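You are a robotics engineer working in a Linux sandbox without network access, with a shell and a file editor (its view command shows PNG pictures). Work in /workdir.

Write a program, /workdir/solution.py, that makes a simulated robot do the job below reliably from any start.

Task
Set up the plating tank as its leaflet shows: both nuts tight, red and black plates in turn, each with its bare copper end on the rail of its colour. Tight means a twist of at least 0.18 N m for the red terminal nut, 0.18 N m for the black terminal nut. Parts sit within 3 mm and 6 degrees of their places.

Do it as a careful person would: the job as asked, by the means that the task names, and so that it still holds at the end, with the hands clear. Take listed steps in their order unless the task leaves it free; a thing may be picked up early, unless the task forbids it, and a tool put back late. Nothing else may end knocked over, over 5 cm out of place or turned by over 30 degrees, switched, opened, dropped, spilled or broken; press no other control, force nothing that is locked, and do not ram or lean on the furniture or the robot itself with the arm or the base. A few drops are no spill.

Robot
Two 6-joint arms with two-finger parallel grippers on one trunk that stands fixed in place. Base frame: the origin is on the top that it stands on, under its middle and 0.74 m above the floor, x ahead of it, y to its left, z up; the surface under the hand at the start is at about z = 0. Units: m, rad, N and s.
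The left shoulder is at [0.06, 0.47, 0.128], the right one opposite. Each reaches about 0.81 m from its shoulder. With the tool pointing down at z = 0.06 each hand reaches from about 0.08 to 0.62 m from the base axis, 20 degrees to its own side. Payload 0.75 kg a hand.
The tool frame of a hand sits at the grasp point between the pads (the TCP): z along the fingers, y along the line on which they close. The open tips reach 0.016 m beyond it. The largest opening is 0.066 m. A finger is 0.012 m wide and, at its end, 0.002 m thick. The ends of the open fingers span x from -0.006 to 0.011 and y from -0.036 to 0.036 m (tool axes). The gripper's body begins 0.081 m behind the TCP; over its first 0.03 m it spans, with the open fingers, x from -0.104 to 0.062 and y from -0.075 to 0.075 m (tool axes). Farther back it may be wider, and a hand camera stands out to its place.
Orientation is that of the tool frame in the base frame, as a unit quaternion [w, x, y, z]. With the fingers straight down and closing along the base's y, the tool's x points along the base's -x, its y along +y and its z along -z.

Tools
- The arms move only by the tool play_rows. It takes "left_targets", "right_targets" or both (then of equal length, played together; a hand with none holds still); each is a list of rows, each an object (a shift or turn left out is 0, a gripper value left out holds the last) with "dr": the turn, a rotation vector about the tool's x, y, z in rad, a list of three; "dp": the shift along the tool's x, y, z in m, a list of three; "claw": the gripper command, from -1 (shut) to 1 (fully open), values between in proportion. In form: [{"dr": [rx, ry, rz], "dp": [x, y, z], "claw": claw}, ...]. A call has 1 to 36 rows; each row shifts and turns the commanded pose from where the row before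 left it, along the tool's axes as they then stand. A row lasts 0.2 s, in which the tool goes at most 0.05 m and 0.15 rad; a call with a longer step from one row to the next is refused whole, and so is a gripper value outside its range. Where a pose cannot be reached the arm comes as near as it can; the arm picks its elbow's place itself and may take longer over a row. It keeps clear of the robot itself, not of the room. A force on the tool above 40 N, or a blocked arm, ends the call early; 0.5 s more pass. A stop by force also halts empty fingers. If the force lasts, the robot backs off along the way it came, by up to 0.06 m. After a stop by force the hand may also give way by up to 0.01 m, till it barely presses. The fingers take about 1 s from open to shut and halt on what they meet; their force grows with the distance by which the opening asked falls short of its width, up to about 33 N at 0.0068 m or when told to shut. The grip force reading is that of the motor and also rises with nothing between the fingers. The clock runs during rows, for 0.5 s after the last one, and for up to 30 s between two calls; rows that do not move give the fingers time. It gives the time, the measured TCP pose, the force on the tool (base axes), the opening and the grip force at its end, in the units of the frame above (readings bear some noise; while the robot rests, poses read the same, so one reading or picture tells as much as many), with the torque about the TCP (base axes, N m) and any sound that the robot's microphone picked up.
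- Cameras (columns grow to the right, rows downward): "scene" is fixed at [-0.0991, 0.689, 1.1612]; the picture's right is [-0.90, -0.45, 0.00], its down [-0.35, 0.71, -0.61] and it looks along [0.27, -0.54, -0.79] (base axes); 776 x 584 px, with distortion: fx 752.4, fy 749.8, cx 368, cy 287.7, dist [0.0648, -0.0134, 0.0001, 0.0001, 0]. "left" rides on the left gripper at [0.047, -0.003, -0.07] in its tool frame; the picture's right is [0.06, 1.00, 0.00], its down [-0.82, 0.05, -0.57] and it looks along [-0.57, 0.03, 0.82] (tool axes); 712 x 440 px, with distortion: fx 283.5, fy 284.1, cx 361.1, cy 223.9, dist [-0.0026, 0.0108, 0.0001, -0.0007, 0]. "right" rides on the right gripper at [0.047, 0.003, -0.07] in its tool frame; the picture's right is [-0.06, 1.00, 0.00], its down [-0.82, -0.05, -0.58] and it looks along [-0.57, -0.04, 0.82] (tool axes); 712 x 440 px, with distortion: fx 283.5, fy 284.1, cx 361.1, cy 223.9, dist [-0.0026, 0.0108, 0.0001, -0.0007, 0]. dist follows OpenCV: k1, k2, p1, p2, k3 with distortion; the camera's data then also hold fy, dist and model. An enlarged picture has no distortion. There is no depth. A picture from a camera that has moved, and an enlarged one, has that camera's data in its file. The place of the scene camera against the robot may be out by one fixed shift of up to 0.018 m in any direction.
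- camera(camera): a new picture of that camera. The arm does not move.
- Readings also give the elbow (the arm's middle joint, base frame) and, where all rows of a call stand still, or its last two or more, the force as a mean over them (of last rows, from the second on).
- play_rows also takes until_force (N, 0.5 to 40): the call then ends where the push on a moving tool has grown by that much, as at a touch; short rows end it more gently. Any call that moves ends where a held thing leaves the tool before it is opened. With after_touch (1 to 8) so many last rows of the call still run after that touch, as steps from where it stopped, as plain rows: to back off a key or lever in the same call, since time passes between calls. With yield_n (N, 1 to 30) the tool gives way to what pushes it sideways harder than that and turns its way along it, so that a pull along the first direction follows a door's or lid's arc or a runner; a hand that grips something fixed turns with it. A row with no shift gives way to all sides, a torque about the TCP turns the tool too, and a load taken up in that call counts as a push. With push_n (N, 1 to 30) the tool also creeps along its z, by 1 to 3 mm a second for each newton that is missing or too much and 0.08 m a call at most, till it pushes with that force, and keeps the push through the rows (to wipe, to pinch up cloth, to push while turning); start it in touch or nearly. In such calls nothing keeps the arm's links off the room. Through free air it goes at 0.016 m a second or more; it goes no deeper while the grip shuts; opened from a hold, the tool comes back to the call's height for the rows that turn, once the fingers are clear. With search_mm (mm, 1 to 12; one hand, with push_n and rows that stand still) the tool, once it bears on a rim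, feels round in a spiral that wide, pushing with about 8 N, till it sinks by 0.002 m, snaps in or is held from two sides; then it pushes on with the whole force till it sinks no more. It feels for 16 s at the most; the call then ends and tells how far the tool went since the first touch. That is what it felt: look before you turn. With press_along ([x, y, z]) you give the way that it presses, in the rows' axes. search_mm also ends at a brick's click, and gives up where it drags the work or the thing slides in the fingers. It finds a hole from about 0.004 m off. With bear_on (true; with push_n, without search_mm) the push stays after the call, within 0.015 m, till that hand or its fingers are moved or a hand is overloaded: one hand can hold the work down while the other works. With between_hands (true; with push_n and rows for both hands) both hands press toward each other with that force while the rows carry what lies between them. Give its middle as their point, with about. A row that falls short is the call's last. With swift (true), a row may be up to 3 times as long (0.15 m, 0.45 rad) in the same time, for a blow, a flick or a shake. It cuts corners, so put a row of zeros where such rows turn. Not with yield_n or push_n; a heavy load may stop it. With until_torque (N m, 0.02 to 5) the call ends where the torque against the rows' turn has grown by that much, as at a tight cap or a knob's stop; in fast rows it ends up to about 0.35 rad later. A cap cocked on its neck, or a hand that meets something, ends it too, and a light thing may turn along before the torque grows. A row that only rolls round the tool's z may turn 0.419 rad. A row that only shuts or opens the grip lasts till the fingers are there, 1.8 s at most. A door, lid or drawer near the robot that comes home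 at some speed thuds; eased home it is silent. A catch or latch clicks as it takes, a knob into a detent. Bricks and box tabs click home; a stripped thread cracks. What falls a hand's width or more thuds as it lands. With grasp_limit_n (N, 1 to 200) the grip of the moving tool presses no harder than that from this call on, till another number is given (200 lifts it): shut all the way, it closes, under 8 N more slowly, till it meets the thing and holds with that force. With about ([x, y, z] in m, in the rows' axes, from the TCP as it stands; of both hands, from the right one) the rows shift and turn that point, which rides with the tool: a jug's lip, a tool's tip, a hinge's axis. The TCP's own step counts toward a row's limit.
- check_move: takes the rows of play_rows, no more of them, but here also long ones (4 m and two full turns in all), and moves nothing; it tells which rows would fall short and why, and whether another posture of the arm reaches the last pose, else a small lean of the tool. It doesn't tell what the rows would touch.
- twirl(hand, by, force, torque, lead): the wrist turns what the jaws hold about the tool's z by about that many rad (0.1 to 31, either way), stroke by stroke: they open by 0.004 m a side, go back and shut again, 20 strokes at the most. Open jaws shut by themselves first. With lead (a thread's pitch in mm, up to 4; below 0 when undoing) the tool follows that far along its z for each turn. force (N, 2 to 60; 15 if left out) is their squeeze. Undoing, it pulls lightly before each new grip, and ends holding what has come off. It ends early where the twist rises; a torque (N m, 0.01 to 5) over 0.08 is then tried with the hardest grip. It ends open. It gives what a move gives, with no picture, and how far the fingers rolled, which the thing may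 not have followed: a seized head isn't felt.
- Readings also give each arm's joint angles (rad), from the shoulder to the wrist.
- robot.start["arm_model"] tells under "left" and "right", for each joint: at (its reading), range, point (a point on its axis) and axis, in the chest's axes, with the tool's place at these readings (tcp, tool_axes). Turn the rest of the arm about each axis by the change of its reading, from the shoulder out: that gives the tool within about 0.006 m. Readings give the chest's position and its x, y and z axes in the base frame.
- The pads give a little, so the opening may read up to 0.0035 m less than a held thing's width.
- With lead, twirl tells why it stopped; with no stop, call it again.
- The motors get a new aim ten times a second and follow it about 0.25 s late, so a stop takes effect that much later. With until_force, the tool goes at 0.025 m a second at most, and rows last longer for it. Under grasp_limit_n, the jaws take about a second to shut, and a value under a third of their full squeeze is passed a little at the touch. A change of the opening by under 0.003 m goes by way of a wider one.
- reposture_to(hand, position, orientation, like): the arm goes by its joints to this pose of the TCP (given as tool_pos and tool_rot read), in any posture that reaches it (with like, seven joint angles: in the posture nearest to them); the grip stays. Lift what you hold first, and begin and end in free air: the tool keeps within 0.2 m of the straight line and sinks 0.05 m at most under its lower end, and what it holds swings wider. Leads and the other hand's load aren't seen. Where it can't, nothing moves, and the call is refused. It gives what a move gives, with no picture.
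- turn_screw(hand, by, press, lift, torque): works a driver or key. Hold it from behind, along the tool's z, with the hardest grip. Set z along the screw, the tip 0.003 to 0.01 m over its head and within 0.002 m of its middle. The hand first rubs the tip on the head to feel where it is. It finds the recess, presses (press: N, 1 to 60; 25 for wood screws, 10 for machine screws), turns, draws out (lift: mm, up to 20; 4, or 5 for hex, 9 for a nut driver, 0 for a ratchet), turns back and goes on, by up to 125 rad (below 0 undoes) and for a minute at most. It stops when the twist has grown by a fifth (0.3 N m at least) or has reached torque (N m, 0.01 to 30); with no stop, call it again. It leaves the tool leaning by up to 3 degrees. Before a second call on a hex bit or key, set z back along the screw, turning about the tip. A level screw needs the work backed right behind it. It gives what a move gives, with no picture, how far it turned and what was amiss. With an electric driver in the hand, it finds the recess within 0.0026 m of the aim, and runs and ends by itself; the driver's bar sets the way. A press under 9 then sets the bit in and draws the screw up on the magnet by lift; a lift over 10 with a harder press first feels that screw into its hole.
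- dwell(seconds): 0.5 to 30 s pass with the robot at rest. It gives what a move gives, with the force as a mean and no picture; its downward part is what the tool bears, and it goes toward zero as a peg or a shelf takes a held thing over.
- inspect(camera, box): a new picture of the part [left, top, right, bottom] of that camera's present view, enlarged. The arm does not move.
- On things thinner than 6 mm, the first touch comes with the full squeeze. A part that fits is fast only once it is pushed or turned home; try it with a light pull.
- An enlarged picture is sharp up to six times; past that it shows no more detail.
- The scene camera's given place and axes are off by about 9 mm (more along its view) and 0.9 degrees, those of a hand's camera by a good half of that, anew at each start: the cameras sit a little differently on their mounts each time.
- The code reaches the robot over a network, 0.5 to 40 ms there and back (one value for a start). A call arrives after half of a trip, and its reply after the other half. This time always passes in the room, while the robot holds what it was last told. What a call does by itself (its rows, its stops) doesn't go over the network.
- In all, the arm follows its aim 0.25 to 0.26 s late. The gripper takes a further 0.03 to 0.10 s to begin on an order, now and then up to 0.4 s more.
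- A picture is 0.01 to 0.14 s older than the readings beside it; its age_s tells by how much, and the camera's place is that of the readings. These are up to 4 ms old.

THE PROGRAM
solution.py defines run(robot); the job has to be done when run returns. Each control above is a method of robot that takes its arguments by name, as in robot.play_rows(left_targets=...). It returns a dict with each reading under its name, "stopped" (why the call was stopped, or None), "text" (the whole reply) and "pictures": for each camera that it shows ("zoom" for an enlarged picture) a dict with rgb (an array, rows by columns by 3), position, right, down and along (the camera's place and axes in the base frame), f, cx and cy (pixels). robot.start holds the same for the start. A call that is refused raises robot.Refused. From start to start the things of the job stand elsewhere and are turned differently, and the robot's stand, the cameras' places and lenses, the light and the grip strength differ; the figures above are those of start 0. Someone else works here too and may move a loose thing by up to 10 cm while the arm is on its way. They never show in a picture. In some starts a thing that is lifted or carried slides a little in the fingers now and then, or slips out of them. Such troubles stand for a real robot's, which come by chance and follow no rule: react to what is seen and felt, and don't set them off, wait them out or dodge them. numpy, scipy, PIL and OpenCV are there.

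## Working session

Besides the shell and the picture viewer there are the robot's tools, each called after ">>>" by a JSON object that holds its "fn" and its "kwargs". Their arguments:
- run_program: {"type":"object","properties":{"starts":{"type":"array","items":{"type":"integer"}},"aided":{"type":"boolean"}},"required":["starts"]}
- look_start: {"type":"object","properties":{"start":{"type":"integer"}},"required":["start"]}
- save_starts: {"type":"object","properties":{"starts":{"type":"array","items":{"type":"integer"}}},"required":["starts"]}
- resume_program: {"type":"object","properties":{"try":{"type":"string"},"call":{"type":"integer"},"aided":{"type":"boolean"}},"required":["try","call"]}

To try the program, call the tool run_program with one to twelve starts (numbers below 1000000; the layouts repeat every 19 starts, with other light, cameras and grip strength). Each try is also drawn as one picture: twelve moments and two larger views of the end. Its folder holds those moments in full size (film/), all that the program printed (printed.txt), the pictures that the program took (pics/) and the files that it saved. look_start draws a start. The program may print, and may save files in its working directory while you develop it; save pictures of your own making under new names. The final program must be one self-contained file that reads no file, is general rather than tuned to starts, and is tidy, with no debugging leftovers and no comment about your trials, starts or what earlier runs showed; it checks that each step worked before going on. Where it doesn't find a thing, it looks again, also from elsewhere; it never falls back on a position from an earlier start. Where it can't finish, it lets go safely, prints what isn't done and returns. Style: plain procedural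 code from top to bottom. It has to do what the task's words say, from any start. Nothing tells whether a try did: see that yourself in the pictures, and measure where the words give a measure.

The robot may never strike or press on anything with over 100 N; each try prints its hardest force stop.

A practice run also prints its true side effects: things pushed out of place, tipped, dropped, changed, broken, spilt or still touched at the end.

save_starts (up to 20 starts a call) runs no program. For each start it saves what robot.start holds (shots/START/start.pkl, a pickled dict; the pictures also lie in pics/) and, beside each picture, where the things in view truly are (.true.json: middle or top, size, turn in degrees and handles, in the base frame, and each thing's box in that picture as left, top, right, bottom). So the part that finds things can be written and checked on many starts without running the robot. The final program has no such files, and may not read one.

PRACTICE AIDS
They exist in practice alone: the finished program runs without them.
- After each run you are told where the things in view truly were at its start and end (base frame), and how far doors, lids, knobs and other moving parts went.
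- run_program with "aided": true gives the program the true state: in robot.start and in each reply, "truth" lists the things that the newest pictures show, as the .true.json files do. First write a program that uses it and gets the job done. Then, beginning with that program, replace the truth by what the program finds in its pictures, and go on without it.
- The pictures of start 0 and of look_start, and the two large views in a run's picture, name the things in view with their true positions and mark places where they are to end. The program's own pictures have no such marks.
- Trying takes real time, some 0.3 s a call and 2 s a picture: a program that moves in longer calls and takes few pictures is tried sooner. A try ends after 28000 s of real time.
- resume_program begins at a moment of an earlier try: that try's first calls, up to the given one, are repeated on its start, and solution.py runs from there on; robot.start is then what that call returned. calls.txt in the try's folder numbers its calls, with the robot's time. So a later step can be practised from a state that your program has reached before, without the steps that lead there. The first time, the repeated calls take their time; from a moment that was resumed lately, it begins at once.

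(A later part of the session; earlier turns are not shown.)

```bash
cd /workdir; wc -l src/*.py; cat mk.sh; cat src/a_head.py src/b_shapes.py
```

```text
   91 src/a_head.py
  158 src/b_shapes.py
   57 src/c_kin.py
  246 src/d_vision.py
  184 src/e_find.py
  104 src/g_setup.py
  228 src/h_move.py
   65 src/i_look.py
  147 src/j_plan.py
  198 src/k_steps.py
   98 src/l_nuts.py
  116 src/m_job.py
 1692 total
#!/bin/bash
cd /workdir; cat src/[a-y]_*.py z_dev.py "$@" > solution.py; python -m py_compile solution.py
"""Sets up the plating tank as its leaflet shows.

The parts are found with the two hand cameras by fitting solid models to the edges in the pictures. One Kalman
filter holds the parts' poses together with the errors of the arms and the camera mounts, so every look also
calibrates the robot. Each part is then picked, looked at in the fingers, lowered into its place and checked.
"""
from types import SimpleNamespace as Record

import cv2
import numpy as np
from numpy.linalg import inv, norm
from scipy.optimize import linear_sum_assignment
from scipy.spatial import ConvexHull
from scipy.spatial.transform import Rotation

MM = 0.001
DEG = np.pi / 180
UP = np.array([0.0, 0.0, 1.0])

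world = Record()


class Trouble(Exception):
    """A step did not go as planned."""


# ---------------------------------------------------------------- geometry

def pose(position=(0, 0, 0), rotation=np.eye(3)):
    matrix = np.eye(4)
    matrix[:3, :3] = rotation
    matrix[:3, 3] = position
    return matrix


def rot_x(angle):
    c, s = np.cos(angle), np.sin(angle)
    return np.array([[1, 0, 0], [0, c, -s], [0, s, c]])


def rot_y(angle):
    c, s = np.cos(angle), np.sin(angle)
    return np.array([[c, 0, s], [0, 1, 0], [-s, 0, c]])


def rot_z(angle):
    c, s = np.cos(angle), np.sin(angle)
    return np.array([[c, -s, 0], [s, c, 0], [0, 0, 1]])


def skew(v):
    return np.array([[0, -v[2], v[1]], [v[2], 0, -v[0]], [-v[1], v[0], 0]])


def twist(x):
    """The pose of a shift x[:3] and a rotation vector x[3:]."""
    return pose(x[:3], cv2.Rodrigues(np.array(x[3:], float))[0])


def between(a, b):
    """The shift and rotation vector that lead from pose a to pose b, in a's axes."""
    step = inv(a) @ b
    r = step[:3, :3]
    axis = np.array([r[2, 1] - r[1, 2], r[0, 2] - r[2, 0], r[1, 0] - r[0, 1]]) / 2
    angle = np.arctan2(norm(axis), (np.trace(r) - 1) / 2)
    return np.r_[step[:3, 3], axis / np.sinc(angle / np.pi) if angle < 3 else cv2.Rodrigues(r)[0][:, 0]]


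def adjoint(matrix):
    """Carries a small shift and turn from a pose's own axes into its parent's."""
    r = matrix[:3, :3]
    return np.block([[r, skew(matrix[:3, 3]) @ r], [np.zeros((3, 3)), r]])


def apply(matrix, points):
    return np.asarray(points) @ matrix[:3, :3].T + matrix[:3, 3]


def raised(matrix, height):
    return pose(UP * height) @ matrix


def tilt_of(matrix):
    return np.arccos(np.clip(matrix[2, 2], -1, 1))


def spread(shift_mm, turn_deg):
    """The covariance of a pose from its standard deviations."""
    return np.diag(np.r_[np.ones(3) * shift_mm * MM, np.ones(3) * turn_deg * DEG] ** 2)


# ---------------------------------------------------------------- shapes (mm)

# Mean and width of log(red / green), log(green / blue) and log brightness of each surface.
TONES = {
    'red': (1.0, 0.19, 5.05, 0.2, 0.14, 0.5),
    'copper': (0.53, 0.58, 4.95, 0.13, 0.17, 0.55),
    'orange': (0.65, 0.97, 5.3, 0.13, 0.25, 0.4),
    'yellow': (0.2, 1.45, 5.3, 0.12, 0.4, 0.4),
    'green': (-0.68, 0.52, 4.75, 0.22, 0.14, 0.45),
    'blue': (-0.34, -0.42, 4.8, 0.15, 0.1, 0.45),
    'black': (0.06, 0.11, 3.95, 0.085, 0.09, 0.5),
    'grey': (0.03, 0.08, 4.65, 0.08, 0.08, 0.33),
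    'white': (0.05, 0.12, 5.35, 0.08, 0.11, 0.33),
    'steel': (0, 0, 4.8, 0.2, 0.2, 1.2),
    'dot': (0, 0, 4.5, 9, 9, 9),
    'pit': (0, 0, 4.5, 9, 9, 9),
    'hole': (0, 0, 4.5, 9, 9, 9),
    'blind': (0, 0, 4.5, 9, 9, 9),
}
COLOUR = {name: index for index, name in enumerate(TONES)}
TONE_TABLE = np.array(list(TONES.values()), 'f4')


def box(x0, x1, y0, y1, z0, z1):
    return [(x, y, z) for x in (x0, x1) for y in (y0, y1) for z in (z0, z1)]


def ring(radius, z, count, x=0, y=0):
    return [(x + radius * np.cos(a), y + radius * np.sin(a), z) for a in np.arange(count) * 2 * np.pi / count]


def lathe(x, y, profile, count=20):
    return [point for radius, z in profile for point in ring(radius, z, count, x, y)]


def hole(x, y, radius, z, look='hole'):
    return look, lathe(x, y, [(radius, z - 0.05), (radius, z + 0.05)], 20 if radius > 2 else 6)


def make_shape(solids, marks=(), step=3):
    """A model of convex solids, each (colour, corners), with points along their edges.

    The marks, each (colour, points, wanted), say where a picture should and should not show a colour.
    """
    shape, rows = Record(solids=[], source=solids), []
    for index, (colour, corners) in enumerate(solids):
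        corners = np.array(corners, float) * MM
        hull = ConvexHull(corners)
        normals = hull.equations[:, :3]
        shape.solids.append(Record(colour=COLOUR[colour], corners=corners,
                                   planes=np.unique(hull.equations.round(6), axis=0)))
        for face, triangle in enumerate(hull.simplices):
            for corner, other in enumerate(hull.neighbors[face]):
                a, b = corners[np.delete(triangle, corner)]
                length = norm(b - a)
                if other > face and normals[face] @ normals[other] < 0.99999 and length > 0.4 * MM:
                    count = max(1, round(length / MM / step))
                    rows += [[*(a + (b - a) * (k + 0.5) / count), *(b - a) / length, *normals[face], *normals[other],
                              length / count, index, COLOUR[colour]] for k in range(count)]
    rows = np.array(rows)
    shape.points, shape.along, shape.side_a, shape.side_b = np.split(rows[:, :12], 4, axis=1)
    shape.length, shape.solid, shape.colour = rows[:, 12], rows[:, 13].astype(int), rows[:, 14].astype(int)
    shape.corners = np.vstack([solid.corners for solid in shape.solids])
    shape.middles = np.array([solid.corners.mean(0) for solid in shape.solids])[shape.solid]
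    shape.marks = [(COLOUR[colour], np.array(points, 'f4') * MM, wanted) for colour, points, wanted in marks]
    return shape


def tank_shape(parts=()):
    """Origin: the middle of the rim's top; +x: the end with two holes and the nuts; +y: the red side."""
    solids = [hole(-107, 0, 7.7, 0), hole(107, 18, 5.7, 0), hole(107, -18, 3.7, 0),
              ('white', box(-130, 130, -62, 62, -95.5, -81.5))]
    solids += [('blind' if colour == 'grey' else colour, apply(part.pose, np.array(corners) * MM) / MM)
               for part in parts for colour, corners in part.shape.source if colour != 'dot']
    for s, colour in ((1, 'red'), (-1, 'black')):
        solids += [('grey', box(-124, 124, s * 40, s * 60, -7, 0)), ('grey', box(s * 96, s * 124, -40, 40, -15.6, 0)),
                   (colour, box(-90, 90, s * 45.3, s * 60.3, -0.05, 0.1))]
        solids += [('steel', lathe(x, s * 50, [(3, 0), (3, 7.2), (1.75, 12.4)], 12)) for x in (-104, 104)]
    xs = (12, -81, -60, -36, -12, 36, 60, 81)
    marks = [('red', [(x, 53, 0) for x in xs], True), ('black', [(x, -53, 0) for x in xs], True),
             ('red', [(-97, 56, 0), (97, 56, 0)], False), ('red', [(x, y, 0) for x in xs[1::2] for y in (40, 66)], False)]
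    return make_shape(solids, marks)


def sparger_shape():
    """Origin: the middle of the pipe ring's underside; the riser stands at -x."""
    solids = [('grey', lathe(-88, 0, [(5, 8), (5, 95.2)], 16)), ('blue', lathe(-88, 0, [(7, 95.2), (7, 120), (5.6, 122)]))]
    for s in (1, -1):
        solids += [('grey', [(z, x, y) for x, y, z in lathe(s * 32, 5, [(5, -92), (5, 92)], 16)]),
                   ('grey', [(x, z, y) for x, y, z in lathe(s * 88, 5, [(5, -36), (5, 36)], 16)])]
        solids += [hole(x, s * 32, 1.2, 10, 'dot') for x in range(-72, 73, 16)]
    xs = (-70, -35, 0, 35, 70)
    marks = [('blue', [(-88, 0, 117), (-88, 0, 102)], True),
             ('grey', [(x, y, 5) for x in xs for y in (-32, 32)] + [(88, -15, 5), (88, 15, 5)], True),
             ('grey', [(x, y, 5) for x in xs[1:] for y in (-46, -18, 18, 46)], False)]
    return make_shape(solids, marks)


def rail_shape(colour):
    """Origin: the middle of the underside; x along the rail."""
    solids = [('copper', box(-113.8, 113.8, -6.75, 6.75, 0, 5)), hole(-104, 0, 3.75, 5), hole(104, 0, 3.75, 5)]
    for s in (1, -1):
        for x in (0, 24, 48, 72):
            profile = [(x + 4.6, 5), (x + 4.6, 10), (x + 6.75, 13)]
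            profile += [(x + 19.4, 5), (x + 19.4, 10), (x + 17.25, 13)] if x < 72 else [(85.9, 5), (84.6, 13)]
            solids.append((colour, [(s * x, y, z) for x, z in profile for y in (-6.8, 6.8)]))
    marks = [(colour, [(x, 0, 10) for x in (12, -12, 36, -36, 60, -60, 81, -81)], True),
             ('copper', [(x, 0, 4) for x in (0, 24, -24, 48, -48, 72, -72)], True),
             ('copper', [(x, 0, 4) for x in (-110.5, -95, 95, 110.5)], True),
             ('copper', [(-120, 0, 4), (120, 0, 4)], False)]
    return make_shape(solids, marks)


def nut_shape(colour):
    """Origin: the middle of the boss's underside."""
    solids = [(colour, lathe(0, 0, [(11.8, 6), (12.8, 7), (12.8, 15.8), (11.8, 16.8)], 24)),
              (colour, lathe(0, 0, [(6.8, 0), (6.8, 6)])), hole(0, 0, 3.3, 16.8, 'pit'), hole(0, 0, 3.3, 0, 'pit')]
    marks = [(colour, [(7, 0, 11.5)] + ring(10, 11.5, 12)[k::3] + ring(6.5, 11.5, 6)[k::3], True) for k in range(3)]
    return make_shape(solids, marks + [(colour, ring(19, 11.5, 8), False)])


def plate_shape(colour):
    """Origin: the middle of the bar's underside; +x: the bare copper end."""
    tab = box(-15.8, 15.8, -3.05, 3.05, 7.1, 26.5) + box(-14.9, 14.9, -3.95, 3.95, 7.1, 26.5)
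    solids = [('copper', box(-30.5, 62, -3.85, 3.85, 0, 7.1)), ('white', box(-62, -30.5, -3.85, 3.85, 0, 7.1)),
              (colour, tab + box(-14, 14, -2.15, 2.15, 7.1, 27.4)),
              ('steel', box(-38, 38, -1.1, 1.1, -63, 0) + box(-34, 34, -1.1, 1.1, -69, 0))]
    marks = [(colour, [(x, 0, 22) for x in (0, -12, 12)], True), ('copper', [(x, 0, 4) for x in (28, 43, 58)], True),
             ('white', [(x, 0, 4) for x in (-36, -47, -58)], True), ('copper', [(68, 0, 4), (-36, 0, 4)], False)]
    return make_shape(solids, marks)


def probe_shape(colour, cap, stem):
    """Origin: the tip."""
    solids = [(colour, lathe(0, 0, [(cap, 60), (cap, 87.7), (cap - 1.5, 90)])),
              ('steel', lathe(0, 0, [(stem - 1.35, 0), (stem, 2), (stem, 60)], 16))]
    marks = [(colour, [(0, 0, 86), (0, 0, 65)] + ring(cap - 3, 76, 4), True), (colour, ring(cap + 9, 76, 6), False)]
    return make_shape(solids, marks)


def leaflet_shape():
    """Origin: the middle of the lower edge; z up the board, which faces -x."""
    paper = [(0, y, 4) for y in (0, -180, -90, 90, 180)] + [(0, y, z) for y in (190, 75, -66, -204) for z in (50, 130)]
    drawings = [(0, y, z) for y in (-85, -135, -185) for z in (28, 66)] + [(0, y, 62) for y in (-25, 0, 25)]
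    beside = [(-10, y, -10) for y in (0, -180, -90, 90, 180)] + [(0, y, z) for y in (-225, 225) for z in (20, 70)]
    return make_shape([('white', box(0, 1, -210, 210, 0, 300))],
                      [('white', paper, True), ('white', drawings, False), ('white', beside, False)], step=6)


def finger_solids(opening, tip=(-1.6, 8.4)):
    """The fingers in the tool frame at an opening in mm, each as its wedge and the bulge behind it."""
    wedge = box(*tip, 0, 1.75, 15.9, 15.9) + box(-18.8, 17.8, 4.8, 22.5, -31.6, -31.6)
    bulge = [(x, y, z) for x, z in ((17, -29.5), (24, -37), (28, -48), (24, -57), (-20, -30), (-32, -52), (-25, -77),
                                    (15, -77)) for y in (3, 42)]
    return [(colour, [(x, s * (y + opening / 2), z) for x, y, z in part])
            for s in (1, -1) for colour, part in (('black', wedge), ('blind', bulge))]
```

```bash
cd /workdir; cat src/c_kin.py src/d_vision.py
```

```text
# ---------------------------------------------------------------- arm kinematics

LOWEST = np.array([-2.0, -1.2, 0.30, -2.2, 0.25, -3.0])
HIGHEST = np.array([2.0, 1.2, 2.9, 2.2, 2.15, 3.0])
UPPER_ARM = np.array([0.0595, 0, 0.3])
FOREARM = 0.3
HAND = 0.1998


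def chain(arm, q):
    """The nominal tool pose at joint angles q, and its motion (shift at the origin, turn) for each joint."""
    s = -arm.side
    waist = rot_z(s * q[0])
    upper = waist @ rot_y(q[1])
    elbow = arm.shoulder + upper @ UPPER_ARM
    fore = upper @ rot_y(q[2]) @ rot_z(s * q[3])
    wrist = elbow + fore[:, 2] * FOREARM
    hand = fore @ rot_y(q[4]) @ rot_z(s * q[5])
    axes = np.array([s * UP, waist[:, 1], waist[:, 1], s * fore[:, 2], fore[:, 1], s * hand[:, 2]])
    points = np.array([arm.shoulder, arm.shoulder, elbow, wrist, wrist, wrist])
    return pose(wrist + hand[:, 2] * HAND, hand), np.c_[np.cross(points, axes), axes].T


def nominal_joints(arm, tool):
    """The joint angles of a nominal tool pose, or None beyond the arm's length."""
    s = -arm.side
    wrist = tool[:3, 3] - HAND * tool[:3, 2] - arm.shoulder
    upper, crook = norm(UPPER_ARM), np.arctan2(UPPER_ARM[0], UPPER_ARM[2])
    cosine = (wrist @ wrist - upper ** 2 - FOREARM ** 2) / (2 * upper * FOREARM)
    if abs(cosine) > 1:
        return None
    waist, bend = np.arctan2(wrist[1], wrist[0]), np.arccos(cosine)
    pitch = np.arctan2(norm(wrist[:2]), wrist[2]) - np.arctan2(FOREARM * np.sin(bend), upper + FOREARM * cosine)
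    w = (rot_z(waist) @ rot_y(pitch + bend)).T @ tool[:3, :3]
    return np.array([s * waist, pitch - crook, bend + crook, s * np.arctan2(w[1, 2], w[0, 2]),
                     np.arccos(np.clip(w[2, 2], -1, 1)), s * np.arctan2(w[2, 1], -w[2, 0])])


def tool_pose(arm, q=None):
    """Where the tool truly is at the joint readings q (by default the present ones)."""
    return arm.base @ chain(arm, (arm.q if q is None else q) + arm.offset)[0]


def joints(arm, tool, margin=0.0):
    """The joint readings at which the tool truly has this pose, or None if it is out of reach."""
    q = nominal_joints(arm, inv(arm.base) @ tool)
    if q is None:
        return None
    q = q - arm.offset
    return q if (q > LOWEST + margin).all() and (q < HIGHEST - margin).all() else None


def pointing(yaw, lean=0.0):
    """Fingers down, with the camera on the side of the yaw and the tips leaning toward that side."""
    return rot_z(yaw) @ rot_y(-lean) @ np.diag([1.0, -1.0, -1.0])


# ---------------------------------------------------------------- pictures

NEAR_BOX = [118, 0, 594, 294]
WIDE_BOX = [0, 0, 712, 440]


def take_view(arm, crop=WIDE_BOX):
    picture = world.robot.inspect(camera=arm.name, box=crop)['pictures']['zoom']
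    return Record(arm=arm, q=arm.q, image=picture['rgb'].astype('f4'), size=np.array(picture['rgb'].shape[1::-1]),
                  f=picture['f'], centre=np.array([picture['cx'], picture['cy']]), maps={},
                  fingers=make_shape(finger_solids(arm.opening / MM), step=2))


def camera_pose(view):
    return tool_pose(view.arm, view.q) @ view.arm.eye


def pixels(view, points):
    return points[..., :2] / np.maximum(points[..., 2:], 0.005) * view.f + view.centre


def likeness(rgb, colour):
    """How well pixels match the colours with these indices, from 0 to 1."""
    level = np.log(rgb + 8)
    red, green, blue = level[..., 0], level[..., 1], level[..., 2]
    tone, total = TONE_TABLE[colour], 0
    for k, value in enumerate((red - green, green - blue, np.maximum(np.maximum(red, green), blue))):
        total = total + np.maximum(abs(value - tone[..., k]) / tone[..., k + 3] - 0.7, 0) ** 2
    return np.exp(-0.5 * total)


def colour_map(view, colour):
    """The likeness of a colour all over a picture; -1 on the fingers and on the border."""
    if colour not in view.maps:
        found = cv2.GaussianBlur(likeness(cv2.GaussianBlur(view.image, (0, 0), 0.7), colour), (0, 0), 0.8)
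        for solid in view.fingers.solids:
            corners = pixels(view, apply(inv(view.arm.eye), solid.corners)).round().astype('i4')
            cv2.fillConvexPoly(found, cv2.convexHull(corners), -1)
        view.maps[colour] = cv2.rectangle(found, (0, 0), tuple(view.size - 1), -1)
    return view.maps[colour]


def first_hits(shape, placed, rays):
    """For rays from the camera (z = 1): the depth and the index of the first solid of a shape that they meet."""
    depth, index = np.full(len(rays), np.inf), np.full(len(rays), -1)
    origin, x, y = inv(placed)[:3, 3], rays[:, 0], rays[:, 1]
    for k, solid in enumerate(shape.solids):
        corners = apply(placed, solid.corners)
        flat = corners[:, :2] / np.maximum(corners[:, 2:], 1e-4)
        low, high = flat.min(0), flat.max(0)
        near = np.flatnonzero((x >= low[0]) & (x <= high[0]) & (y >= low[1]) & (y <= high[1]))
        if len(near):
            slope = rays[near] @ (placed[:3, :3] @ solid.planes[:, :3].T) + 1e-12
            cut = -(solid.planes[:, :3] @ origin + solid.planes[:, 3]) / slope
            enter, leave = np.where(slope < 0, cut, 0).max(1), np.where(slope > 0, cut, np.inf).min(1)
            hit = (enter < leave) & (enter < depth[near])
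            depth[near[hit]], index[near[hit]] = enter[hit], k
    return depth, index


def scenery(view, but=None):
    """The fingers and the known things that are not in a thing's own model: each (shape, pose in the camera's frame)."""
    to_camera = inv(camera_pose(view))
    return [(view.fingers, inv(view.arm.eye))] + [
        (thing.shape, inv(view.arm.eye) @ thing.pose if thing.hand is view.arm else to_camera @ world_pose(thing))
        for thing in known_things() if thing is not but and not (thing.done and but is world.tank)]


def outline(view, shape, placed, others):
    """The visible edge points of a shape: their indices, normals in the picture and the colours beyond them."""
    sight = shape.points - inv(placed)[:3, 3]
    index = np.flatnonzero(((shape.side_a * sight).sum(1) * (shape.side_b * sight).sum(1) < 0)
                           & (shape.colour != COLOUR['blind']))
    points = apply(placed, shape.points[index])
    uv = pixels(view, points)
    inside = (points[:, 2] > 0.01) & (uv > 4).all(1) & (uv < view.size - 5).all(1)
    index, points = index[inside], points[inside]
    normal = np.cross(shape.along[index], sight[index])
    normal *= np.sign((normal * (shape.side_a + shape.side_b)[index]).sum(1))[:, None]
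    normal = (normal @ placed[:3, :3].T)[:, :2]
    normal /= norm(normal, axis=1)[:, None] + 1e-12
    gap = np.c_[normal, np.zeros(len(index))] * 1.5 / view.f
    rays = np.vstack([points / points[:, 2:] - gap, points / points[:, 2:] + gap])
    depth, own = first_hits(shape, placed, rays)
    colour = np.array([solid.colour for solid in shape.solids] + [-1])[own]
    for other, there in others:
        other_depth, hit = first_hits(other, there, rays)
        nearer = other_depth < depth - 1.0 * MM
        depth[nearer], own[nearer] = other_depth[nearer], -1
        colours = np.array([COLOUR['blind'] if other is view.fingers else solid.colour for solid in other.solids])
        colour[nearer] = colours[hit[nearer]]
    n = len(index)
    beyond = colour[n:]
    keep = ((own[:n] == shape.solid[index]) & (beyond != shape.colour[index]) & (beyond != COLOUR['blind'])
            & ((depth[n:] > points[:, 2] - 4 * MM) | (own[n:] >= 0)))
    return index[keep], normal[keep], beyond[keep]


def find_edges(view, uv, normal, inner, outer, reach):
    """For each outline point: the offset along its normal to the likeliest edge, and that edge's score."""
    steps = np.arange(-reach - 2, reach + 2.1)
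    line = uv[:, None] + normal[:, None] * steps[:, None]
    tangent = (normal[:, ::-1] * [1, -1])[:, None]
    profile = sum(cv2.remap(view.image, (line + tangent * side).astype('f4'), None, cv2.INTER_LINEAR,
                            borderMode=cv2.BORDER_REPLICATE) for side in (-1.5, 0, 1.5)) / 3
    slope = norm(profile[:, 2:] - profile[:, :-2], axis=2)
    before, here, after = slope[:, :-2], slope[:, 1:-1], slope[:, 2:]
    inner, outer = inner[:, None], outer[:, None]
    beyond = np.where(outer >= 0, likeness(profile[:, 4:], outer), 1)
    beyond *= np.where(inner < COLOUR['grey'], 1 - 0.7 * likeness(profile[:, 4:], inner), 1)
    beyond *= (inner != COLOUR['pit']) | (profile[:, :-4].sum(2) < 0.8 * profile[:, 4:].sum(2))
    score = here / (here + 25) * likeness(profile[:, :-4], inner) * (0.15 * (inner != COLOUR['pit']) + 0.85 * beyond)
    score *= ((here >= before) & (here > after) & (here > 7)) * np.exp(-0.7 * (steps[2:-2] / reach) ** 2)
    best = np.arange(len(uv)), score.argmax(1)
    curve = before[best] - 2 * here[best] + after[best] - 1e-6
    return steps[2:-2][best[1]] + np.clip(0.5 * (before[best] - after[best]) / curve, -0.5, 0.5), score[best]


def find_dots(view, uv, reach):
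    """For each of these places: the way to the likeliest small dark spot, and that spot's score."""
    if 'dots' not in view.maps:
        down, right = np.gradient(cv2.GaussianBlur(np.log(view.image.sum(2) + 24), (0, 0), 1.0))
        (yy, xy), xx = np.gradient(down), np.gradient(right, axis=1)
        view.maps['dots'] = np.maximum(xx + yy - np.hypot(xx - yy, 2 * xy), 0)
    ways = np.mgrid[-reach:reach + 0.1:0.5, -reach:reach + 0.1:0.5].reshape(2, -1).T
    found = cv2.remap(view.maps['dots'], (uv[:, None] + ways).astype('f4'), None, cv2.INTER_CUBIC)
    found *= np.exp(-0.7 * (ways ** 2).sum(1) / reach ** 2)
    top = found.max(1, keepdims=True)
    weights = np.maximum(found - 0.6 * top, 1e-9) * (norm(ways - ways[found.argmax(1), None], axis=2) < 2)
    return weights @ ways / weights.sum(1, keepdims=True), 6 * top[:, 0]


def fit_shape(view, shape, start, expected, covariance, others, reaches=(9, 5, 3, 3)):
    """Fits a shape's pose in the camera's frame to a picture, given a prior; tells how much of the outline agrees."""
    placed, prior = start, inv(covariance)
    for turn, reach in enumerate(reaches):
        if turn % 2 == 0:
            index, normal, beyond = outline(view, shape, placed, others)
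            points, length = shape.points[index], shape.length[index]
            if len(index) < 8:
                return Record(placed=placed, quality=0.0, seen=0.0, support=0.0, shown=0.0, snug=0.0, surprise=0.0)
        uv = pixels(view, apply(placed, points))
        offset, score = find_edges(view, uv, normal, shape.colour[index], beyond, reach)
        dots = shape.colour[index] == COLOUR['dot']
        if dots.any():
            ways, score[dots] = find_dots(view, pixels(view, apply(placed, shape.middles[index[dots]])), reach)
            offset[dots] = (ways * normal[dots]).sum(1)
        target = uv + normal * offset[:, None]
        trust = np.minimum(score / 0.3, 1) * (score > 0.04) * np.minimum(length / (3 * MM), 1) * (1 + 7 * dots)
        for step in range(5):
            there = apply(placed, points)
            miss = ((target - pixels(view, there)) * normal).sum(1)
            pull = np.c_[normal, -(normal * there[:, :2]).sum(1) / there[:, 2]] * view.f / there[:, 2:] @ placed[:3, :3]
            jacobian = np.c_[pull, np.cross(points, pull)]
            weight = trust / (1 + (miss / max(0.7, reach / 2 * 0.7 ** step)) ** 2) ** 2
            information = jacobian.T @ (jacobian * weight[:, None])
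            gradient = jacobian.T @ (weight * miss) - prior @ between(expected, placed)
            placed = placed @ twist(np.linalg.solve(information + prior, gradient))
    agrees = (abs(miss) < np.maximum(1.2, 0.55 * MM * view.f / there[:, 2])) & (score > 0.08)
    snug = np.average(np.exp(-miss ** 2) * agrees, weights=length * (shape.colour[index] != COLOUR['steel']) + 1e-9)
    support = (length * (1 + 3 * dots))[agrees].sum()
    length = length * ((shape.colour[index] < COLOUR['steel']) + 4 * dots * agrees)
    delta = between(expected, placed)
    return Record(placed=placed, information=information, delta=delta, surprise=delta @ prior @ delta, snug=snug, support=support,
                  quality=length[agrees].sum() / (length.sum() + 1e-9), seen=length[agrees].sum(), shown=length.sum(), uv=pixels(view, there), ok=agrees)


def mark_scores(view, shape, rotations, positions):
    """How well a shape's colour marks agree with a picture, for arrays of poses in the camera's frame."""
    total = 1
    for colour, points, wanted in shape.marks:
        there = (points @ np.swapaxes(rotations, -1, -2).astype('f4')) + positions[..., None, :].astype('f4')
        scale = np.float32(view.f) / np.maximum(there[..., 2], 0.005)
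        u, v = (np.clip(there[..., k] * scale + np.float32(view.centre[k] + 0.5), 0, view.size[k] - 1).astype('i4')
                for k in (0, 1))
        value = colour_map(view, colour)[v, u]
        agreement = np.where(value < 0, 0.4, value if wanted else 1 - value).mean(-1)
        total = total * (0.05 + 0.95 * agreement if wanted else 0.25 + 0.75 * agreement)
    return total


# ---------------------------------------------------------------- the filter

ARM_STATES = 18


def known_things():
    return [thing for thing in world.things if thing.pose is not None and not (thing.seated and world.tank.pose is None)]


def world_pose(thing):
    if thing.hand:
        return tool_pose(thing.hand) @ thing.pose
    return world.tank.pose @ thing.pose if thing.seated else thing.pose


def set_pose(thing, matrix, covariance, hand=None, seated=False):
    """Starts a thing's estimate anew: in the base frame, in the frame of the hand that holds it, or in the tank's."""
    thing.pose, thing.hand, thing.seated = matrix, hand, seated
    world.covariance[thing.slot, :] = 0
    world.covariance[:, thing.slot] = 0
    world.covariance[thing.slot, thing.slot] = covariance


def loosen(thing, covariance):
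    world.covariance[thing.slot, thing.slot] += covariance


def expect(view, thing):
    """A thing's pose in the camera's frame, and its Jacobian over the filter's state. No thing: the fingers."""
    arm = view.arm
    jacobian = np.zeros((6, len(world.covariance)))
    if thing is None:
        placed = inv(arm.eye)
    elif thing.hand is arm:
        placed = inv(arm.eye) @ thing.pose
    else:
        placed = inv(camera_pose(view)) @ world_pose(thing)
        to_thing = -adjoint(inv(world_pose(thing)) @ arm.base)
        jacobian[:, arm.first:arm.first + 6] = to_thing @ chain(arm, view.q + arm.offset)[1]
        jacobian[:, arm.first + 6:arm.first + 12] = to_thing @ adjoint(pose(arm.shoulder))
        if thing.seated:
            jacobian[:, world.tank.slot] = adjoint(inv(thing.pose))
    jacobian[:, arm.first + 12:arm.first + 18] = -adjoint(inv(placed))
    if thing is not None:
        jacobian[:, thing.slot] = np.eye(6)
    doubt, distance = jacobian @ world.covariance @ jacobian.T, norm(placed[:3, 3])
    return placed, jacobian, doubt + 0.01 * np.diag(np.diag(doubt)) + spread(0.15 + 6 * distance ** 2, 0.05 + 0.5 * distance)


def absorb(fit, jacobian, covariance):
    """Takes a fit into the filter."""
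    link = world.covariance @ jacobian.T
    change = link @ np.linalg.solve(covariance, fit.delta)
    gain = fit.information @ inv(np.eye(6) + covariance @ fit.information)
    world.covariance -= link @ (gain + gain.T) @ link.T / 2
    for arm in world.arms:
        offset, base, eye = change[arm.first:arm.first + ARM_STATES].reshape(3, 6)
        arm.offset = arm.offset + offset
        arm.base = arm.base @ pose(arm.shoulder) @ twist(base) @ pose(-arm.shoulder)
        arm.eye = arm.eye @ twist(eye)
    for thing in world.things:
        if thing.pose is not None:
            thing.pose = thing.pose @ twist(change[thing.slot])
```

```bash
cd /workdir; cat src/e_find.py src/g_setup.py
```

```text
# ---------------------------------------------------------------- finding things

# The plates' rack and the probes' holder (mm): how far they go on past the last part, half their width, their height.
STANDS = {'plate': (22, 52, 80), 'probe': (24, 18, 45)}
CELL = 5 * MM
CELLS = np.stack(np.meshgrid(np.arange(0, 0.66, CELL), np.arange(-0.6, 0.6, CELL), 0.0, indexing='ij'), -1)[:, :, 0]


def climb(view, shape, start, covariance, rounds=(1, 0.6, 0.3, 0.15), count=150):
    """Shifts and turns a pose at random, within a covariance, toward a better mark score."""
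    root, best, top = np.linalg.cholesky(covariance), start, 0
    for scale in rounds:
        steps = world.random.standard_normal((count, 6)) @ root.T * scale
        steps[0] = 0
        turn = np.cross(np.eye(3), steps[:, None, 3:])
        scores = mark_scores(view, shape, best[:3, :3] @ (np.eye(3) + turn + turn @ turn / 2), apply(best, steps[:, :3]))
        best, top = best @ twist(steps[scores.argmax()]), scores.max()
    return best, top


def measure(view, thing, tries=0):
    """Fits a thing near where it is expected; tries adds wider searches within its uncertainty."""
    shape = view.fingers if thing is None else thing.model
    expected, jacobian, covariance = expect(view, thing)
    others = [] if thing is None else scenery(view, thing)
    best = fit_shape(view, shape, expected, expected, covariance, others)
    shown = best.shown
    for attempt in range(tries):
        if best.quality > 0.9:
            break
        if shape.marks and attempt % 2:
            start, reaches = climb(view, shape, expected, covariance, count=400)[0], (14, 9, 5, 3, 3)
        else:
            start = expected @ twist(np.linalg.cholesky(covariance) @ world.random.standard_normal(6) * (attempt > 0))
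            reaches = (25, 18, 12, 8, 5, 3, 3) if thing else (60, 40, 25, 14, 9, 5, 3)
        fit = fit_shape(view, shape, start, expected, covariance, others, reaches)
        if merit(fit) > 1.03 * merit(best):
            best = fit
    best.jacobian, best.covariance, best.shown = jacobian, covariance, shown
    return best


def merit(fit):
    return fit.quality * fit.support * (fit.surprise < 30)


def credible(fit, thing):
    return fit.quality > thing.least_quality and fit.seen > thing.least_seen and fit.surprise < 30


def track(view, thing, tries=0):
    """Updates a thing from a picture if it shows there as expected."""
    fit = measure(view, thing, tries)
    if fit.seen: DEBUG("track", thing.name, view.arm.name, fit.quality, fit.seen, fit.surprise, (fit.delta*1000).round(), (np.sqrt(np.diag(fit.covariance))*1000).round())
    if credible(fit, thing):
        absorb(fit, fit.jacobian, fit.covariance)
    return credible(fit, thing)


def calibrate_eye(views):
    """Finds the camera's place on the hand from the fingers, which stay dark while the background changes."""
    view = Record(**vars(views[0]))
    view.image = np.max([v.image for v in views], axis=0)
    fit = measure(view, None, tries=25)
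    if fit.quality < 0.75:
        raise Trouble(f'the {view.arm.name} camera does not show its fingers')
    absorb(fit, fit.jacobian, fit.covariance)


def guesses(view, thing, rest):
    """Poses (score, base frame) in a rest at which the thing's marks match a picture."""
    shape, camera = thing.shape, camera_pose(view)
    colour, anchor = shape.marks[0][0], rest.rotation @ shape.marks[0][1][0]
    height = rest.height + anchor[2]
    step = max(2, round(thing.grain * view.f / (camera[2, 3] - height)))
    uv = np.argwhere(colour_map(view, colour)[::step, ::step] > 0.35)[:, ::-1] * step
    rays = np.c_[(uv - view.centre) / view.f, np.ones(len(uv))]
    sight = rays @ camera[:3, :3].T
    depth = (height - camera[2, 3]) / np.minimum(sight[:, 2], -1e-6)
    spots = camera[:3, 3] + sight * depth[:, None]
    keep = (spots[:, 0] > -0.02) & (spots[:, 0] < 0.72) & (abs(spots[:, 1]) < 0.8) & (depth > 0)
    stands = [(stand, inv(camera) @ there) for kind, stand, there in world.stands if kind != thing.kind]
    for other, there in scenery(view, thing) + stands:
        other_depth, hit = first_hits(other, there, rays)
        keep &= (hit < 0) | (other_depth > depth + 12 * MM)
    spots = world.random.permutation(spots[keep])[:4000]
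    if not len(spots):
        return []
    turns = np.array([rot_z(yaw * DEG) for yaw in rest.yaws])
    to_camera = inv(camera)
    rotations = to_camera[:3, :3] @ turns @ rest.rotation
    scores = np.vstack([mark_scores(view, shape, rotations, apply(to_camera, part[:, None] - turns @ anchor))
                        for part in np.array_split(spots, 1 + len(spots) * len(turns) // 20000)])
    found = []
    while len(found) < 8 and scores.max() > 0.06:
        spot, yaw = np.unravel_index(scores.argmax(), scores.shape)
        found.append((scores.max(), pose(spots[spot] - turns[yaw] @ anchor, turns[yaw] @ rest.rotation)))
        alike = turns[:, :, 0] @ turns[yaw, :, 0] > np.cos(25 * DEG)
        scores[np.ix_(norm(spots - spots[spot], axis=1) < 12 * MM, alike)] = 0
    return found


def upright_doubt(matrix, shift_mm, turn_deg):
    """The covariance of a pose from its standard deviations along and about the axes of its parent frame."""
    to_thing = adjoint(pose(rotation=matrix[:3, :3].T))
    return to_thing @ spread(shift_mm, turn_deg) @ to_thing.T


def rest_covariance(matrix, rest):
    return upright_doubt(matrix, [15, 15, rest.height_doubt], [rest.tilt_doubt, rest.tilt_doubt, 8])


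def detect(views, thing, rests):
    """Searches pictures for a thing in any of these rests and starts its estimate at the best match."""
    thing.pose, thing.hand, thing.seated, candidates, best = None, None, False, [], None
    for view in views:
        to_camera = inv(camera_pose(view))
        for rest in rests:
            for score, matrix in guesses(view, thing, rest):
                doubt = spread(2, 1) + rest_covariance(matrix, rest) / 4
                start, score = climb(view, thing.shape, to_camera @ matrix, doubt)
                candidates.append((score, view, rest, matrix, start))
    candidates.sort(key=lambda candidate: -candidate[0])
    for score, view, rest, matrix, start in candidates[:60 if thing.kind == 'nut' else 14]:
        if best and best[0] > 0.9 * score ** 0.3:
            break
        set_pose(thing, matrix, rest_covariance(matrix, rest))
        expected, jacobian, covariance = expect(view, thing)
        fit = fit_shape(view, thing.model, start, expected, covariance, scenery(view, thing))
        worth = fit.snug * rest.odds * score ** 0.3 * min(1, fit.seen / thing.least_seen / 2)
        DEBUG('cand', thing.name, score, tilt_of(matrix)/DEG, fit.snug, fit.quality, fit.seen, getattr(fit,'surprise',0), matrix[:3, 3])
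        spot = (camera_pose(view) @ fit.placed)[:3, 3]
        taken = any(other is not thing and other.kind == thing.kind and norm(world_pose(other)[:3, 3] - spot) < 10 * MM
                    for other in known_things())
        if credible(fit, thing) and not taken and (best is None or worth > best[0]):
            best = worth, view, rest, matrix, fit, jacobian, covariance
    thing.pose = None
    if best is None:
        return False
    worth, view, rest, matrix, fit, jacobian, covariance = best
    set_pose(thing, matrix, rest_covariance(matrix, rest))
    absorb(fit, jacobian, covariance)
    DEBUG('found', thing.name, worth, fit.quality, fit.seen)
    for other in views:
        if other is not view and thing.kind != 'leaflet':
            track(other, thing, tries=2)
    return True


def note_stands(kind):
    """Puts a box where the upright things of a kind stand in a row: the plates' rack or the probes' holder."""
    spots = np.array([thing.pose[:3, 3] for thing in world.things if thing.kind == kind and thing.pose is not None
                      and not thing.seated and thing.hand is None and tilt_of(thing.pose) < 15 * DEG])
    if len(spots) == sum(thing.kind == kind for thing in world.things):
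        half_length, half_width, height = STANDS[kind]
        middle = spots.mean(0) * [1, 1, 0]
        along = np.linalg.svd((spots - middle)[:, :2])[2][0]
        reach = (spots - middle)[:, :2] @ along / MM
        shape = make_shape([('white', box(reach.min() - half_length, reach.max() + half_length, -half_width, half_width,
                                          0, height))])
        world.stands = [stand for stand in world.stands if stand[0] != kind]
        world.stands.append((kind, shape, pose(middle, rot_z(np.arctan2(along[1], along[0])))))


def find_things(views):
    """Searches pictures for all things whose places are not known."""
    for thing in world.things:
        if thing.pose is None and detect(views, thing, thing.rests) and thing.kind in STANDS:
            note_stands(thing.kind)


def map_table(views):
    """Marks the cells of the table that have its own colour in at least one picture."""
    world.bare = np.zeros(CELLS.shape[:2], bool)
    for arm in world.arms:
        tints = []
        for view in (view for view in views if view.arm is arm):
            uv = pixels(view, apply(inv(camera_pose(view)), CELLS)).astype('f4')
            level = np.log(cv2.remap(cv2.blur(view.image, (3, 3)), uv, None, cv2.INTER_LINEAR) + 8)
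            shown = cv2.remap(colour_map(view, COLOUR['white']) + 1, uv, None, cv2.INTER_NEAREST) > 0.5
            tints.append(np.where(shown, level[..., 0] - level[..., 2], np.nan))
        world.bare |= (abs(np.array(tints) - np.nanpercentile(tints, 30)) < 0.09).any(0)


# ---------------------------------------------------------------- the things and the robot

RIM = 95.5 * MM


def make_rest(height, yaws, rotation=np.eye(3), height_doubt=0.5, tilt_doubt=0.5, odds=1.0):
    """A way to lie: the origin's height (mm), the yaws to try, and how sure height (mm) and tilt (degrees) are."""
    return Record(height=height * MM, yaws=yaws, rotation=rotation, height_doubt=height_doubt, tilt_doubt=tilt_doubt,
                  odds=odds)


def make_grasps(pinch, depth, floor, width, gap, yaws, cost=0.0, leans=range(-48, 49, 8), pad=2.5):
    """Ways to pinch a point of a thing (mm), so far from the fingertips and with these no lower than the floor."""
    grasps = []
    for lean in leans:
        point = np.array(pinch, float)
        point[2] = max(point[2], floor + depth * np.cos(lean * DEG) + 8.5 * abs(np.sin(lean * DEG)))
        for yaw in yaws:
            rotation = pointing(yaw * DEG, lean * DEG)
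            grasps.append(Record(tool=pose((point - rotation @ [pad, 0, 15.9 - depth]) * MM, rotation), pinch=point * MM,
                                 width=width * MM, opening=(width + 2 * gap) * MM, lean=lean, yaw=yaw,
                                 cost=cost + min((lean / 25) ** 2, 4)))
    return grasps


# For each kind (mm): how far it must be lifted to come free, how far over its place it begins to enter, how much of its
# outline a picture must show, how finely it is sought; and the share of the outline that must fit, and its like yaws.
KINDS = {
    'tank': (0, 0, 200, 6, 0.55, [0]),
    'leaflet': (0, 0, 150, 10, 0.35, [0]),
    'sparger': (45, 77, 200, 4, 0.45, [0]),
    'rail': (30, 12.5, 150, 4, 0.55, [0, 180]),
    'nut': (25, 2, 35, 3, 0.75, range(0, 360, 15)),
    'plate': (90, 70, 90, 3.5, 0.4, [0]),
    'probe': (55, 60, 35, 2, 0.55, range(0, 360, 15)),
}


def add_thing(name, kind, shape, rests, grasps=(), place=(0, 0, 0), yaw=0):
    """Lists a thing with its place (mm, degrees) in the tank's frame."""
    first, (lift, entry, least_seen, grain, least_quality, like_yaws) = 2 * ARM_STATES + 6 * len(world.things), KINDS[kind]
    thing = Record(name=name, kind=kind, shape=shape, model=shape, rests=rests, grasps=grasps, lift=lift * MM, entry=entry * MM,
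                   least_seen=least_seen * MM, grain=grain * MM, least_quality=least_quality,
                   turns=[pose(rotation=rot_z(like * DEG)) for like in like_yaws], round=len(like_yaws) > 2,
                   place=pose(np.array(place) * MM, rot_z(yaw * DEG)), slot=slice(first, first + 6),
                   pose=None, origin=None, hand=None, seated=False, done=False, failures=0)
    world.things.append(thing)
    return thing


def make_things():
    """Lists the things in the order in which they are sought."""
    world.things, fine, coarse = [], range(0, 360, 4), range(0, 360, 15)
    world.tank = add_thing('tank', 'tank', tank_shape(), [make_rest(95.5, fine, height_doubt=0.3, tilt_doubt=0.1)])
    grasps = make_grasps((0, 0, 19), 8, 9, 7.9, 3.5, (0, 180)) + make_grasps((0, 0, 19), 8, 9.5, 31.6, 4, (90, 270), 0.5)
    for colour, yaw, xs in (('red', 90, (-72, -24, 24, 72)), ('black', -90, (-48, 0, 48))):
        shape, rests = plate_shape(colour), [make_rest(83, fine, height_doubt=1, tilt_doubt=1.5)]
        for k, x in enumerate(xs):
            add_thing(f'{colour} plate {k + 1}', 'plate', shape, rests, grasps, (x, 0, 5), yaw)
    add_thing('sparger', 'sparger', sparger_shape(), [make_rest(8, fine, height_doubt=4, tilt_doubt=2)],
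              [grasp for yaw in coarse for grasp in make_grasps((-88, 0, 109), 10, 98, 14, 5, [yaw], 3 * np.cos(yaw * DEG) ** 2)],
              (0, 0, -79.5))
    grasps = [grasp for x in (12, -12, 36, -36) for grasp in make_grasps((x, 0, 9), 6, 2.5, 13.6, 4, (0, 180), (x / 30) ** 2)]
    grasps += make_grasps((0, 0, 9), 3, 6, 38.8, 2.3, (90, 270), 3, range(-16, 17, 8))
    for colour, y in (('red', 50), ('black', -50)):
        rests = [make_rest(8, np.arange(0, 360, 2.4), height_doubt=8, tilt_doubt=5)]
        add_thing(f'{colour} rail', 'rail', rail_shape(colour), rests, grasps, (0, y, 0))
    for name, colour, cap, stem, x, y in (('heater', 'orange', 9.9, 7, -107, 0), ('probe', 'green', 7.9, 5, 107, 18),
                                          ('thermometer', 'yellow', 7.4, 3, 107, -18)):
        add_thing(name, 'probe', probe_shape(colour, cap, stem), [make_rest(8, [0], height_doubt=1, tilt_doubt=2)],
                  make_grasps((0, 0, 79), 8, 65, 2 * cap, 4, coarse), (x, y, -60))
    world.leaflet = add_thing('leaflet', 'leaflet', leaflet_shape(), [make_rest(3, range(-30, 31, 3), rot_y(30 * DEG), 2, 1)])
    rests = [make_rest(3, [0], height_doubt=5, tilt_doubt=5), make_rest(6, range(0, 360, 30), rot_y(47 * DEG), 4, 6, 0.9),
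             make_rest(15, range(0, 360, 30), rot_y(90 * DEG), 4, 5, 0.9)]
    world.nut_grasps = (make_grasps((0, 0, 14), 4, 10, 25.6, 4, coarse, leans=[0], pad=0)
                        + make_grasps((0, 0, 14), 4, 9, 25.6, 4, coarse, 14, leans=[-15, 15]))
    grasps = world.nut_grasps + make_grasps((0, 0, 11.4), 5, 2, 25.6, 4, coarse, 0.2, np.r_[-176:0:8, 8:177:8])
    for colour, y in (('red', 50), ('black', -50)):
        add_thing(f'{colour} nut', 'nut', nut_shape(colour), rests, grasps, (104, y, 11)).idle = []


def make_arm(name, side, start):
    arm = Record(name=name, side=side, shoulder=np.array([0.06, 0.47 * side, 0.128]), first=ARM_STATES * (side < 0),
                 offset=np.zeros(6), base=np.eye(4), bias=np.zeros(6), held=None, synced=False)
    arm.q = np.delete(start['arm_model'][name]['at'], 2)
    arm.aim, arm.opening = arm.q.copy(), start[name + '_gripper_width']
    picture = start['pictures'][name]
    axes = np.array([picture['right'], picture['down'], picture['along']]).T
    arm.eye = inv(chain(arm, arm.q)[0]) @ pose(picture['position'], cv2.Rodrigues(cv2.Rodrigues(axes)[0])[0])
    arm.home = np.array([0, -0.3, 1.4, 0, 1.75, 0])
    return arm


def set_up(robot):
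    world.robot, world.random, world.hands, world.bare, world.slots = robot, np.random.default_rng(0), {}, None, []
    world.arms = [make_arm('left', 1, robot.start), make_arm('right', -1, robot.start)]
    make_things()
    trunk = make_shape([('grey', lathe(0, 0, [(58, 0), (58, 70)])), ('grey', lathe(0, 0, [(30, 70), (30, 600)], 10))], step=10)
    foot = make_shape([('grey', lathe(0, 0, [(100, 0), (100, 15), (60, 50), (60, 130)], 24))], step=10)
    world.stands = [('trunk', trunk, np.eye(4))] + [('foot', foot, pose(arm.shoulder * [1, 1, 0])) for arm in world.arms]
    doubt = np.r_[0.025, 0.02, 0.025, 0.045, 0.04, 0.04, [2 * MM] * 3, [0.25 * DEG] * 3, [4.5 * MM] * 3, [0.4 * DEG] * 3]
    world.covariance = np.diag(np.r_[doubt, doubt, np.zeros(6 * len(world.things))] ** 2)
```

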